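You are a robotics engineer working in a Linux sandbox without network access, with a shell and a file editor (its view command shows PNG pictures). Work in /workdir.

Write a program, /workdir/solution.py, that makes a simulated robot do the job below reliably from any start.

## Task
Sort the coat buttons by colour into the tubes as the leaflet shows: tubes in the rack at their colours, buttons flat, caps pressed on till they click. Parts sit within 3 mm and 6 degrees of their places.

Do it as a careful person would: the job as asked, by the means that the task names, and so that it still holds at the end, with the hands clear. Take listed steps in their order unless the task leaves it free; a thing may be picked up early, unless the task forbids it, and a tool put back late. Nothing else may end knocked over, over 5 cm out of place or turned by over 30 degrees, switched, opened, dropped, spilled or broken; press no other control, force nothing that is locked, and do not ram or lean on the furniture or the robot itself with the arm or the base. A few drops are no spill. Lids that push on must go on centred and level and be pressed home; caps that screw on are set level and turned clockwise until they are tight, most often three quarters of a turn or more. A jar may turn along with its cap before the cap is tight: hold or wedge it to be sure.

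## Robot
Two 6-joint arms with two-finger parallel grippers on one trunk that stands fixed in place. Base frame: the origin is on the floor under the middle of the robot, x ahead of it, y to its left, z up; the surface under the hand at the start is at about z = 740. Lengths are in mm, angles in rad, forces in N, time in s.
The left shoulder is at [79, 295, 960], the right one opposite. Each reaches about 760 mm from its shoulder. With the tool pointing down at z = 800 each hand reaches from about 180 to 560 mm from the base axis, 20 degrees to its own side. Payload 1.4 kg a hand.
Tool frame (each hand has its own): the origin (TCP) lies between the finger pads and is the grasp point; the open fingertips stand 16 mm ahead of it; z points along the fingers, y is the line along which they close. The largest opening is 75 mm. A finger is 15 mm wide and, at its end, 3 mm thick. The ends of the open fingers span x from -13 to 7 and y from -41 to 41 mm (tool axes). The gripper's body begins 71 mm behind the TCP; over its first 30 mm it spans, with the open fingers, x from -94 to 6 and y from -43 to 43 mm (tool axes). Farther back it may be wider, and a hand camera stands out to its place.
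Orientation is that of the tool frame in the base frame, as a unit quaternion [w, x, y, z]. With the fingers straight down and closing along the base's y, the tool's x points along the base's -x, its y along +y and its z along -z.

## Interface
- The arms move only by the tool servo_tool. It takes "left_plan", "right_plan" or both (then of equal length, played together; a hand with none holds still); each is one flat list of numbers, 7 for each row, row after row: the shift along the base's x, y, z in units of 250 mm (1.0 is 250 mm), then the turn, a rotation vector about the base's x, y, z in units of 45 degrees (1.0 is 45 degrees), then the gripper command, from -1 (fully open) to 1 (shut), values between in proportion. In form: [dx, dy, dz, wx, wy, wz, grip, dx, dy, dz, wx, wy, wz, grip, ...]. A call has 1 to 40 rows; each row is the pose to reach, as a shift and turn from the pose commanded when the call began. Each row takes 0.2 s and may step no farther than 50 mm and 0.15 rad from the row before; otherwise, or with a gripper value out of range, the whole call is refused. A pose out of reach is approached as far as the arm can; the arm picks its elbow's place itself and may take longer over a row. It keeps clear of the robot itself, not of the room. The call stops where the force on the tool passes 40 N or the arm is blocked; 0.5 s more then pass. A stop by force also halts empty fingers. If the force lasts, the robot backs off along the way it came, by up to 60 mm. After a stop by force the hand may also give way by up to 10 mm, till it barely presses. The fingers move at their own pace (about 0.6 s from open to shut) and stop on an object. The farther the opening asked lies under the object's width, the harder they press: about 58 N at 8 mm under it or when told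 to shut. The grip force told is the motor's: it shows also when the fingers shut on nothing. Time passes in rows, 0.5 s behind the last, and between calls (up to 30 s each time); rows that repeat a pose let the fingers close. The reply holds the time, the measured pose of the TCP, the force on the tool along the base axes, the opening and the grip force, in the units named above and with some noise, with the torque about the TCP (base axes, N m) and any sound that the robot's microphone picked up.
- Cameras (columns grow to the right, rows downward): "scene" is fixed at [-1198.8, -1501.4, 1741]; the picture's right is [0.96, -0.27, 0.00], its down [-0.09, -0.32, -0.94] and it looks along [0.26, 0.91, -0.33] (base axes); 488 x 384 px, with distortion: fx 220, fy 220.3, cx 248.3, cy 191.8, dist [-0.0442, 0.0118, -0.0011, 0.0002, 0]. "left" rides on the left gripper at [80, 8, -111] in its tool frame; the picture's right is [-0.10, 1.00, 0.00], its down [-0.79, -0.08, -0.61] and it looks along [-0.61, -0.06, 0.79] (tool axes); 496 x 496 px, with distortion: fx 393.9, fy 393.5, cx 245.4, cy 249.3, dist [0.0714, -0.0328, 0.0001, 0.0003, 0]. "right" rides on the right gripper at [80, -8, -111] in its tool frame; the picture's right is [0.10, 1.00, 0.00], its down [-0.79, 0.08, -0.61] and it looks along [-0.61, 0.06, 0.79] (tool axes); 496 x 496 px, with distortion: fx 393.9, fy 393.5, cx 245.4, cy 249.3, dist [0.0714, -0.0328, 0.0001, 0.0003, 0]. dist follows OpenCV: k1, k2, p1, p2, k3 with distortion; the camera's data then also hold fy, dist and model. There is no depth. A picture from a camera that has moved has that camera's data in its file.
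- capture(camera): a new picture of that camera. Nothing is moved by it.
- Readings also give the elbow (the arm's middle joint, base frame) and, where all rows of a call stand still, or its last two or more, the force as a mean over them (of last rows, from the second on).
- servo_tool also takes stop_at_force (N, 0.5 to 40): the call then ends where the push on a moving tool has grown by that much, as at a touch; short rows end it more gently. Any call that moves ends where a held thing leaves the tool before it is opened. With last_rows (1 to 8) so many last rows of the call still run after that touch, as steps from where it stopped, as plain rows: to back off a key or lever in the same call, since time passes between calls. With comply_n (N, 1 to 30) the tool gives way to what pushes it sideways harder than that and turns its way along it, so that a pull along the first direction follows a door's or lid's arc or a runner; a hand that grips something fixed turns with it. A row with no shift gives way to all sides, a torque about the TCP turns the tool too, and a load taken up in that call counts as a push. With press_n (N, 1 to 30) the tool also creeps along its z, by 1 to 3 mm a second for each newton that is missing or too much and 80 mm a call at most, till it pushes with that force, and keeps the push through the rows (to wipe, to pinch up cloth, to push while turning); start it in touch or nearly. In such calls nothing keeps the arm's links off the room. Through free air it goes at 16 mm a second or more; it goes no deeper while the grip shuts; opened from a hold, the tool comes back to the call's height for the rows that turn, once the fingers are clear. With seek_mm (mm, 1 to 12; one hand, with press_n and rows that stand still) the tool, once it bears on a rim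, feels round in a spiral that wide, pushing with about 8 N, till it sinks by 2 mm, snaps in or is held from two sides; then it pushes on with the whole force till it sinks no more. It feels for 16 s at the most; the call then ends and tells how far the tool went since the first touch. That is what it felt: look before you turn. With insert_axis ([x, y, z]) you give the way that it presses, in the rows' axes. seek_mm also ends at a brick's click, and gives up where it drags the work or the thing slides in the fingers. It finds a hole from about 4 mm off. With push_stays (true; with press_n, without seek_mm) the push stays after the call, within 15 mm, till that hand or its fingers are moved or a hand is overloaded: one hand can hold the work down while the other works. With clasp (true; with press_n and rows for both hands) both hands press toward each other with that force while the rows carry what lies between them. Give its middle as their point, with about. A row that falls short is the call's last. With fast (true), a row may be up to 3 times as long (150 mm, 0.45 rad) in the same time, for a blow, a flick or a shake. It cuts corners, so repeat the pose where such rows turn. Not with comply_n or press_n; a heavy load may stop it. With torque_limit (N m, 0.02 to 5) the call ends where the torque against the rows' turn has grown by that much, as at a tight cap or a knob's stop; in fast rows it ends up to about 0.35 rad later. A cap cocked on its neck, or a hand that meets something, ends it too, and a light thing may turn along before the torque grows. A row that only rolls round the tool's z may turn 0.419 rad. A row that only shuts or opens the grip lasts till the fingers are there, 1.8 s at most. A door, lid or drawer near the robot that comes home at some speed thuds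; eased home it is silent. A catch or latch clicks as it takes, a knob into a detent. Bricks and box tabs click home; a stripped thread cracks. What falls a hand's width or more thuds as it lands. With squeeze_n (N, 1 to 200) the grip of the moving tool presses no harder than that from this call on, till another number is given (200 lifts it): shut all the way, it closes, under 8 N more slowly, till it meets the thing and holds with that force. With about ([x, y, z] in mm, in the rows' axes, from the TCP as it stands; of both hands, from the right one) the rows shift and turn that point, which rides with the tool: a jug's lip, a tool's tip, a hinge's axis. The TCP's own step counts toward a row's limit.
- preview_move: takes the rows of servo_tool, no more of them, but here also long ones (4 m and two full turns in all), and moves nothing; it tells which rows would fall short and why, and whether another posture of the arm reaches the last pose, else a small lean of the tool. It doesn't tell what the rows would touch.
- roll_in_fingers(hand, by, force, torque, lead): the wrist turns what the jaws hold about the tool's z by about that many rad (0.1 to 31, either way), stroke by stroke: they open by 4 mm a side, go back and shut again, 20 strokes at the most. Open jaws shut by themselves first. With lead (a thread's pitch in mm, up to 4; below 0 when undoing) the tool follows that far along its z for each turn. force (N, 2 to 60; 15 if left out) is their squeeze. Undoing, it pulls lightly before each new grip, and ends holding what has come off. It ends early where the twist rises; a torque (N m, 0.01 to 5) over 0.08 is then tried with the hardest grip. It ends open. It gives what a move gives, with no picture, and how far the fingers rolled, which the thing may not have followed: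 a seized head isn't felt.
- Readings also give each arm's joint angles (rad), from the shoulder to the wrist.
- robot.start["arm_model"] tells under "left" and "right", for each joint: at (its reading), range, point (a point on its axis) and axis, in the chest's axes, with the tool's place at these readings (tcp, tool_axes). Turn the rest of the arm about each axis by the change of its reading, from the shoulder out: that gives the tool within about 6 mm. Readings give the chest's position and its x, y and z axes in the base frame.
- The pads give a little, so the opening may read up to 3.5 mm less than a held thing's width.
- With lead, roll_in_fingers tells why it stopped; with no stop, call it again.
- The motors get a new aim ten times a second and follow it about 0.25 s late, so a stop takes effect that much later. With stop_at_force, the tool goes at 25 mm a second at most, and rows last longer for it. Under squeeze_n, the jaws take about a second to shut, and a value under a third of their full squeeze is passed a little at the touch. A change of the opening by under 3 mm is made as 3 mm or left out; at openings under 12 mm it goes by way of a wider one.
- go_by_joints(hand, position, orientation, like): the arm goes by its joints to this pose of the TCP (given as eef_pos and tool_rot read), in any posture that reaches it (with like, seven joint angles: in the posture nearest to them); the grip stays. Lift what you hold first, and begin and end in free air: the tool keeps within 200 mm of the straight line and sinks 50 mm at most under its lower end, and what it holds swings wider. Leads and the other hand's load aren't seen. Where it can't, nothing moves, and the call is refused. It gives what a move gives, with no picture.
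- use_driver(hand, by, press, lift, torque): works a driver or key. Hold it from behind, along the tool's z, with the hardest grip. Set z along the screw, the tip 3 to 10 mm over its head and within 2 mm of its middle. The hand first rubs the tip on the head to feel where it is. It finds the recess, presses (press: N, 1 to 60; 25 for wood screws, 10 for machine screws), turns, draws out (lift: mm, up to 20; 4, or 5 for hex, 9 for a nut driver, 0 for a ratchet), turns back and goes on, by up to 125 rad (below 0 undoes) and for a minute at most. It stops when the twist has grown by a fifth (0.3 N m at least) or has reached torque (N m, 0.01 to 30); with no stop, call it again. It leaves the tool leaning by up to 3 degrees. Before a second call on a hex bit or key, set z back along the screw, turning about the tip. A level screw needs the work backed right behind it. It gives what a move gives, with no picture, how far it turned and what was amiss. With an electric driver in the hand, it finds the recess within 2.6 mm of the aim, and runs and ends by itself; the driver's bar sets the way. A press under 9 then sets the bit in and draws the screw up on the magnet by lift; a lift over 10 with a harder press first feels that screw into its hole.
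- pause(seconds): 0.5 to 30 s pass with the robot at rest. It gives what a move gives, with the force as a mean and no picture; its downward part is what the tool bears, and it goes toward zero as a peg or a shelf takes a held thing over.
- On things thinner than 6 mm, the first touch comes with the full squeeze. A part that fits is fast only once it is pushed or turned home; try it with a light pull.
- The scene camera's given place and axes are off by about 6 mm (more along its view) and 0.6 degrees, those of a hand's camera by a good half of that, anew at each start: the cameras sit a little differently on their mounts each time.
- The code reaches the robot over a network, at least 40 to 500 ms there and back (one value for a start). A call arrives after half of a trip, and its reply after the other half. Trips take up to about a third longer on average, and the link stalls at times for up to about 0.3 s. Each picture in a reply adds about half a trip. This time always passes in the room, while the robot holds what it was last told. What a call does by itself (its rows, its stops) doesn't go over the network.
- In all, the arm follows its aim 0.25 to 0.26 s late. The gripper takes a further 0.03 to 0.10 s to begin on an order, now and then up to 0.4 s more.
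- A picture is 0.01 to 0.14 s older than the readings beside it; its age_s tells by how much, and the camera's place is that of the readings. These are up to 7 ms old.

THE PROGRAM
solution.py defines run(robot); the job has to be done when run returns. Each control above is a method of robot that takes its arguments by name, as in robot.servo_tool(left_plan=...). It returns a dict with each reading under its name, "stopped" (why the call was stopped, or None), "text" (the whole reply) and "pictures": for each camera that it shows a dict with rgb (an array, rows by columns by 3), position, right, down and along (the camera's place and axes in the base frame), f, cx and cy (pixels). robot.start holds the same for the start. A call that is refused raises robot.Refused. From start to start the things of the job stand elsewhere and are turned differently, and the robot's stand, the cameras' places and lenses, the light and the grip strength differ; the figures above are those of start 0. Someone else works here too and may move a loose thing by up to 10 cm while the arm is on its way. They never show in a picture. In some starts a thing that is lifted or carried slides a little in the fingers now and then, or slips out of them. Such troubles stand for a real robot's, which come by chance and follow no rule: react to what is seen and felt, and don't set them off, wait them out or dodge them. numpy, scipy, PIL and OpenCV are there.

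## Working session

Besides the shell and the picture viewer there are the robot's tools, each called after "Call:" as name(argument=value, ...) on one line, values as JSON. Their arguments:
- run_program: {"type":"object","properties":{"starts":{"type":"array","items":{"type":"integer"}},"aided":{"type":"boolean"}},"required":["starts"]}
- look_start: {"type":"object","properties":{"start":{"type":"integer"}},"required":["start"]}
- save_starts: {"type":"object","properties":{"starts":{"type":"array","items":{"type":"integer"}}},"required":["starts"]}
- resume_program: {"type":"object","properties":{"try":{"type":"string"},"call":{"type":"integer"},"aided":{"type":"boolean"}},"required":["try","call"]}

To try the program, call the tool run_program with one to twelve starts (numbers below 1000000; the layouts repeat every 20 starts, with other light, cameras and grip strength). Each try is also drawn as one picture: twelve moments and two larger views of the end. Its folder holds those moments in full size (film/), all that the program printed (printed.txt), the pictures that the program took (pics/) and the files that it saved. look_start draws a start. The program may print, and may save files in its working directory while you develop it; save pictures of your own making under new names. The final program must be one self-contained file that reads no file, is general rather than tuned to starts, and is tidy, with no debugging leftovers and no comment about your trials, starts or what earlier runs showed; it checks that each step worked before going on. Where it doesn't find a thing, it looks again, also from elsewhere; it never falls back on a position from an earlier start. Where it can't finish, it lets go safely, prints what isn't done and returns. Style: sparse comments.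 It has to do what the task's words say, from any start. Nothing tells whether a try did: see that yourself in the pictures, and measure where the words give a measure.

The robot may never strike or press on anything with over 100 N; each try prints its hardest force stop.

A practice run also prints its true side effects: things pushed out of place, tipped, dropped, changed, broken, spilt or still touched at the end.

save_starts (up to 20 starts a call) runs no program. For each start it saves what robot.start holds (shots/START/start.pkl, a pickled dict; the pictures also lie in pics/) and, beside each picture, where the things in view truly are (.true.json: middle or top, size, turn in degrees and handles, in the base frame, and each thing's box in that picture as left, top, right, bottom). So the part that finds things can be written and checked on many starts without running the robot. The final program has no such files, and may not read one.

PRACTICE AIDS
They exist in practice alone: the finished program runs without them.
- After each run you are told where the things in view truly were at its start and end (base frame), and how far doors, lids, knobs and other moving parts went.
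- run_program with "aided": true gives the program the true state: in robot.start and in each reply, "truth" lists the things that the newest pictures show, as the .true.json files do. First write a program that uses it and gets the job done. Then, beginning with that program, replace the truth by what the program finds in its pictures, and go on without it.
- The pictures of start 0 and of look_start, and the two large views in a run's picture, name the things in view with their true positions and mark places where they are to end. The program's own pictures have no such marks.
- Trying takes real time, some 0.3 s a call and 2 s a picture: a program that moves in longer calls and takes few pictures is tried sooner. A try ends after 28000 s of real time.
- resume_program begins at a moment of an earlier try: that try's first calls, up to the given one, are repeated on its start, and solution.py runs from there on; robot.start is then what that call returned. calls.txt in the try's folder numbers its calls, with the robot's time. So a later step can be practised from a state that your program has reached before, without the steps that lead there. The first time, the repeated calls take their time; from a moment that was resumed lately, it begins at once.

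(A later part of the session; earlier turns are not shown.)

View /workdir/dev/m1.png

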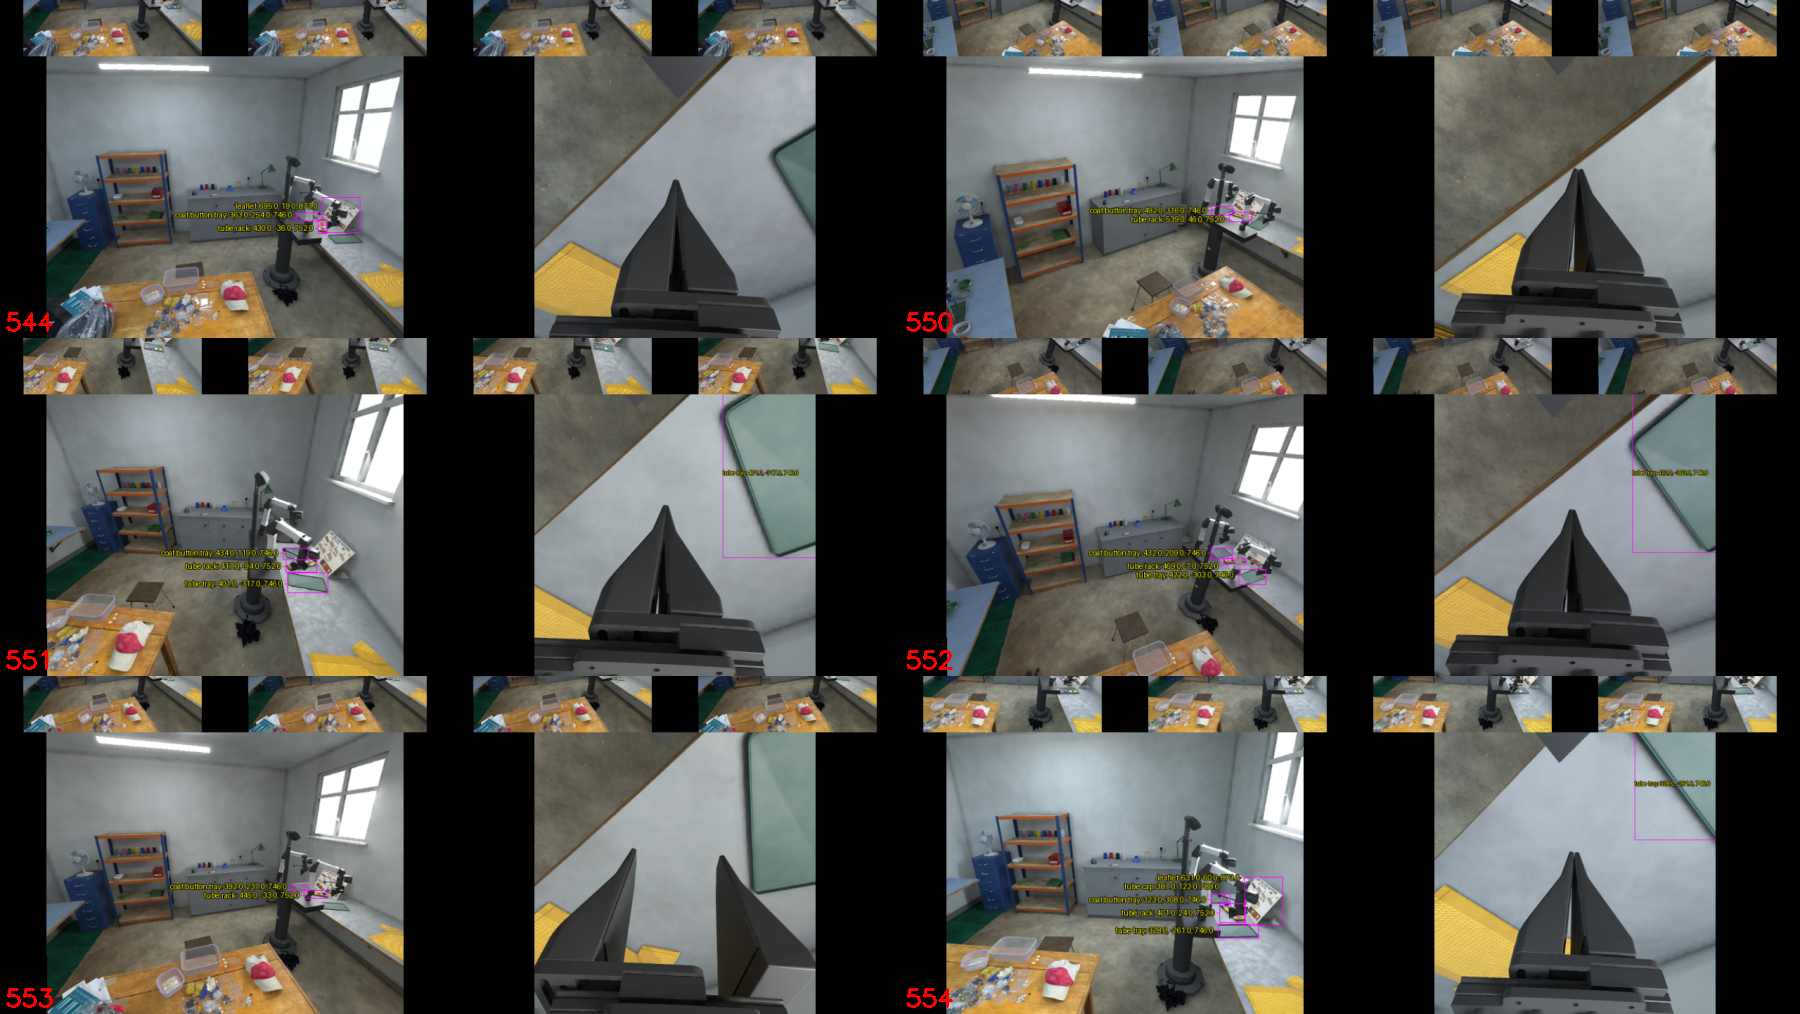

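View /workdir/dev/m2.png

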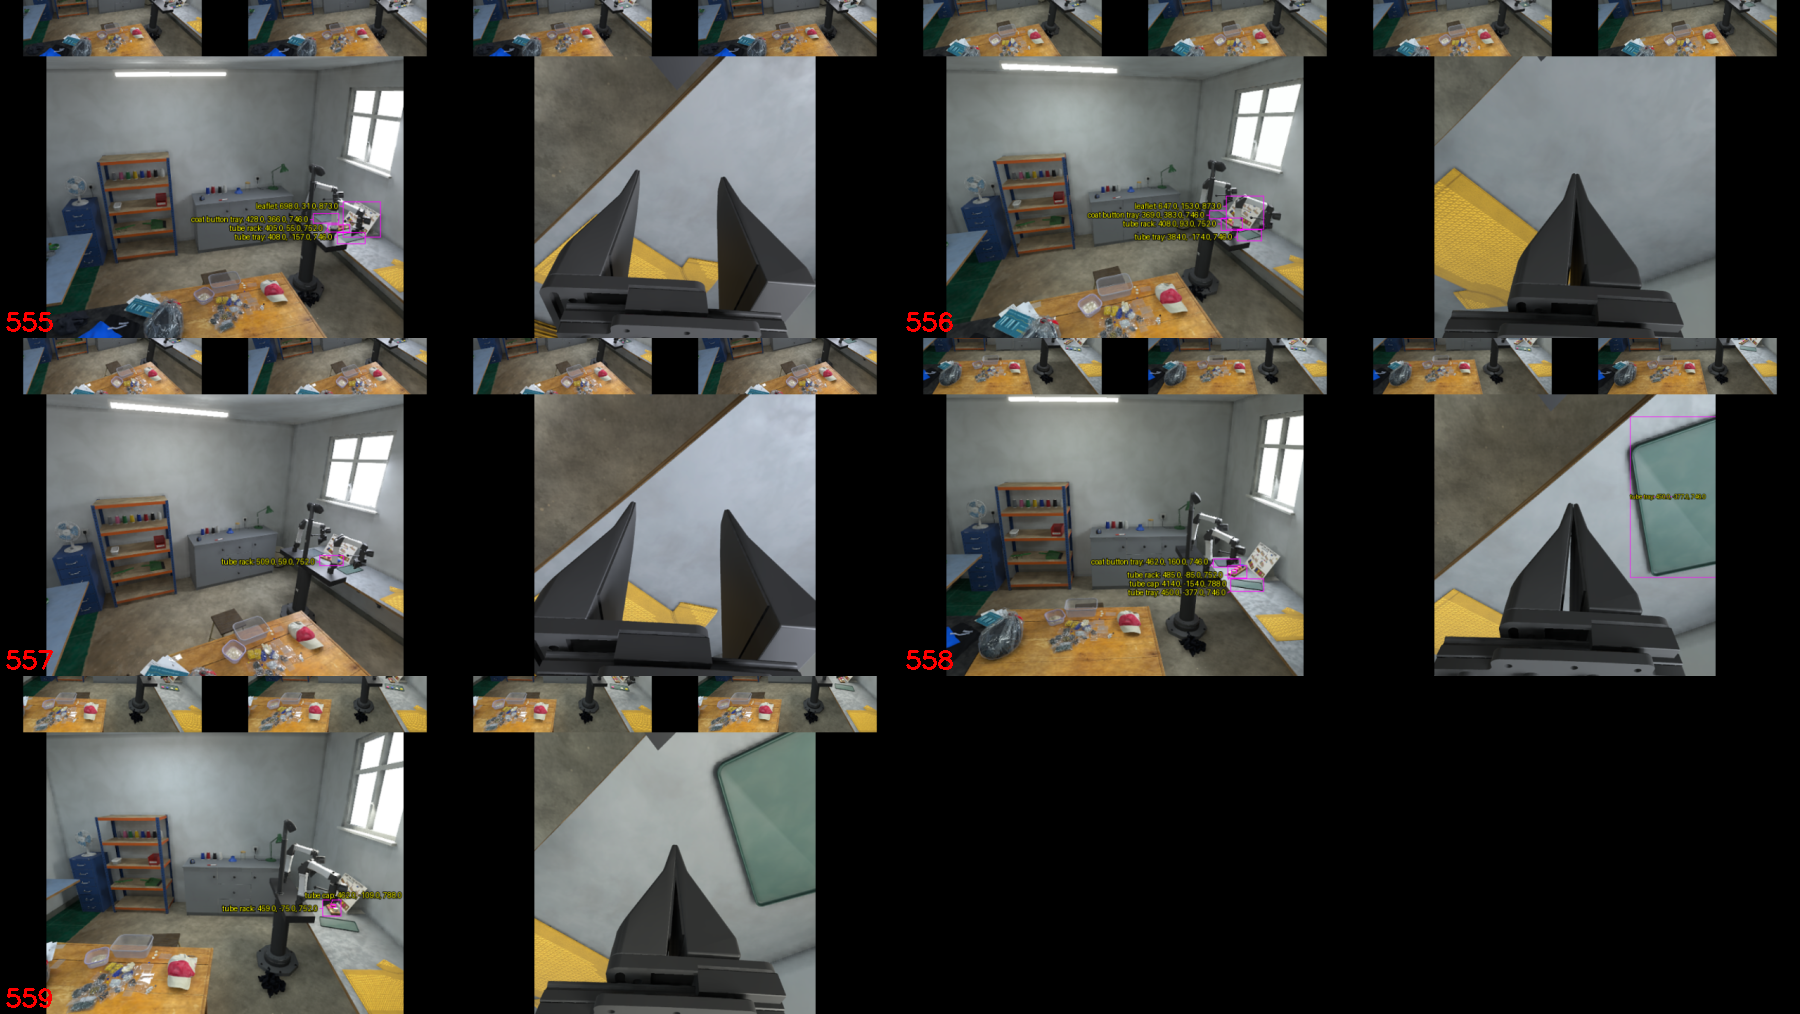

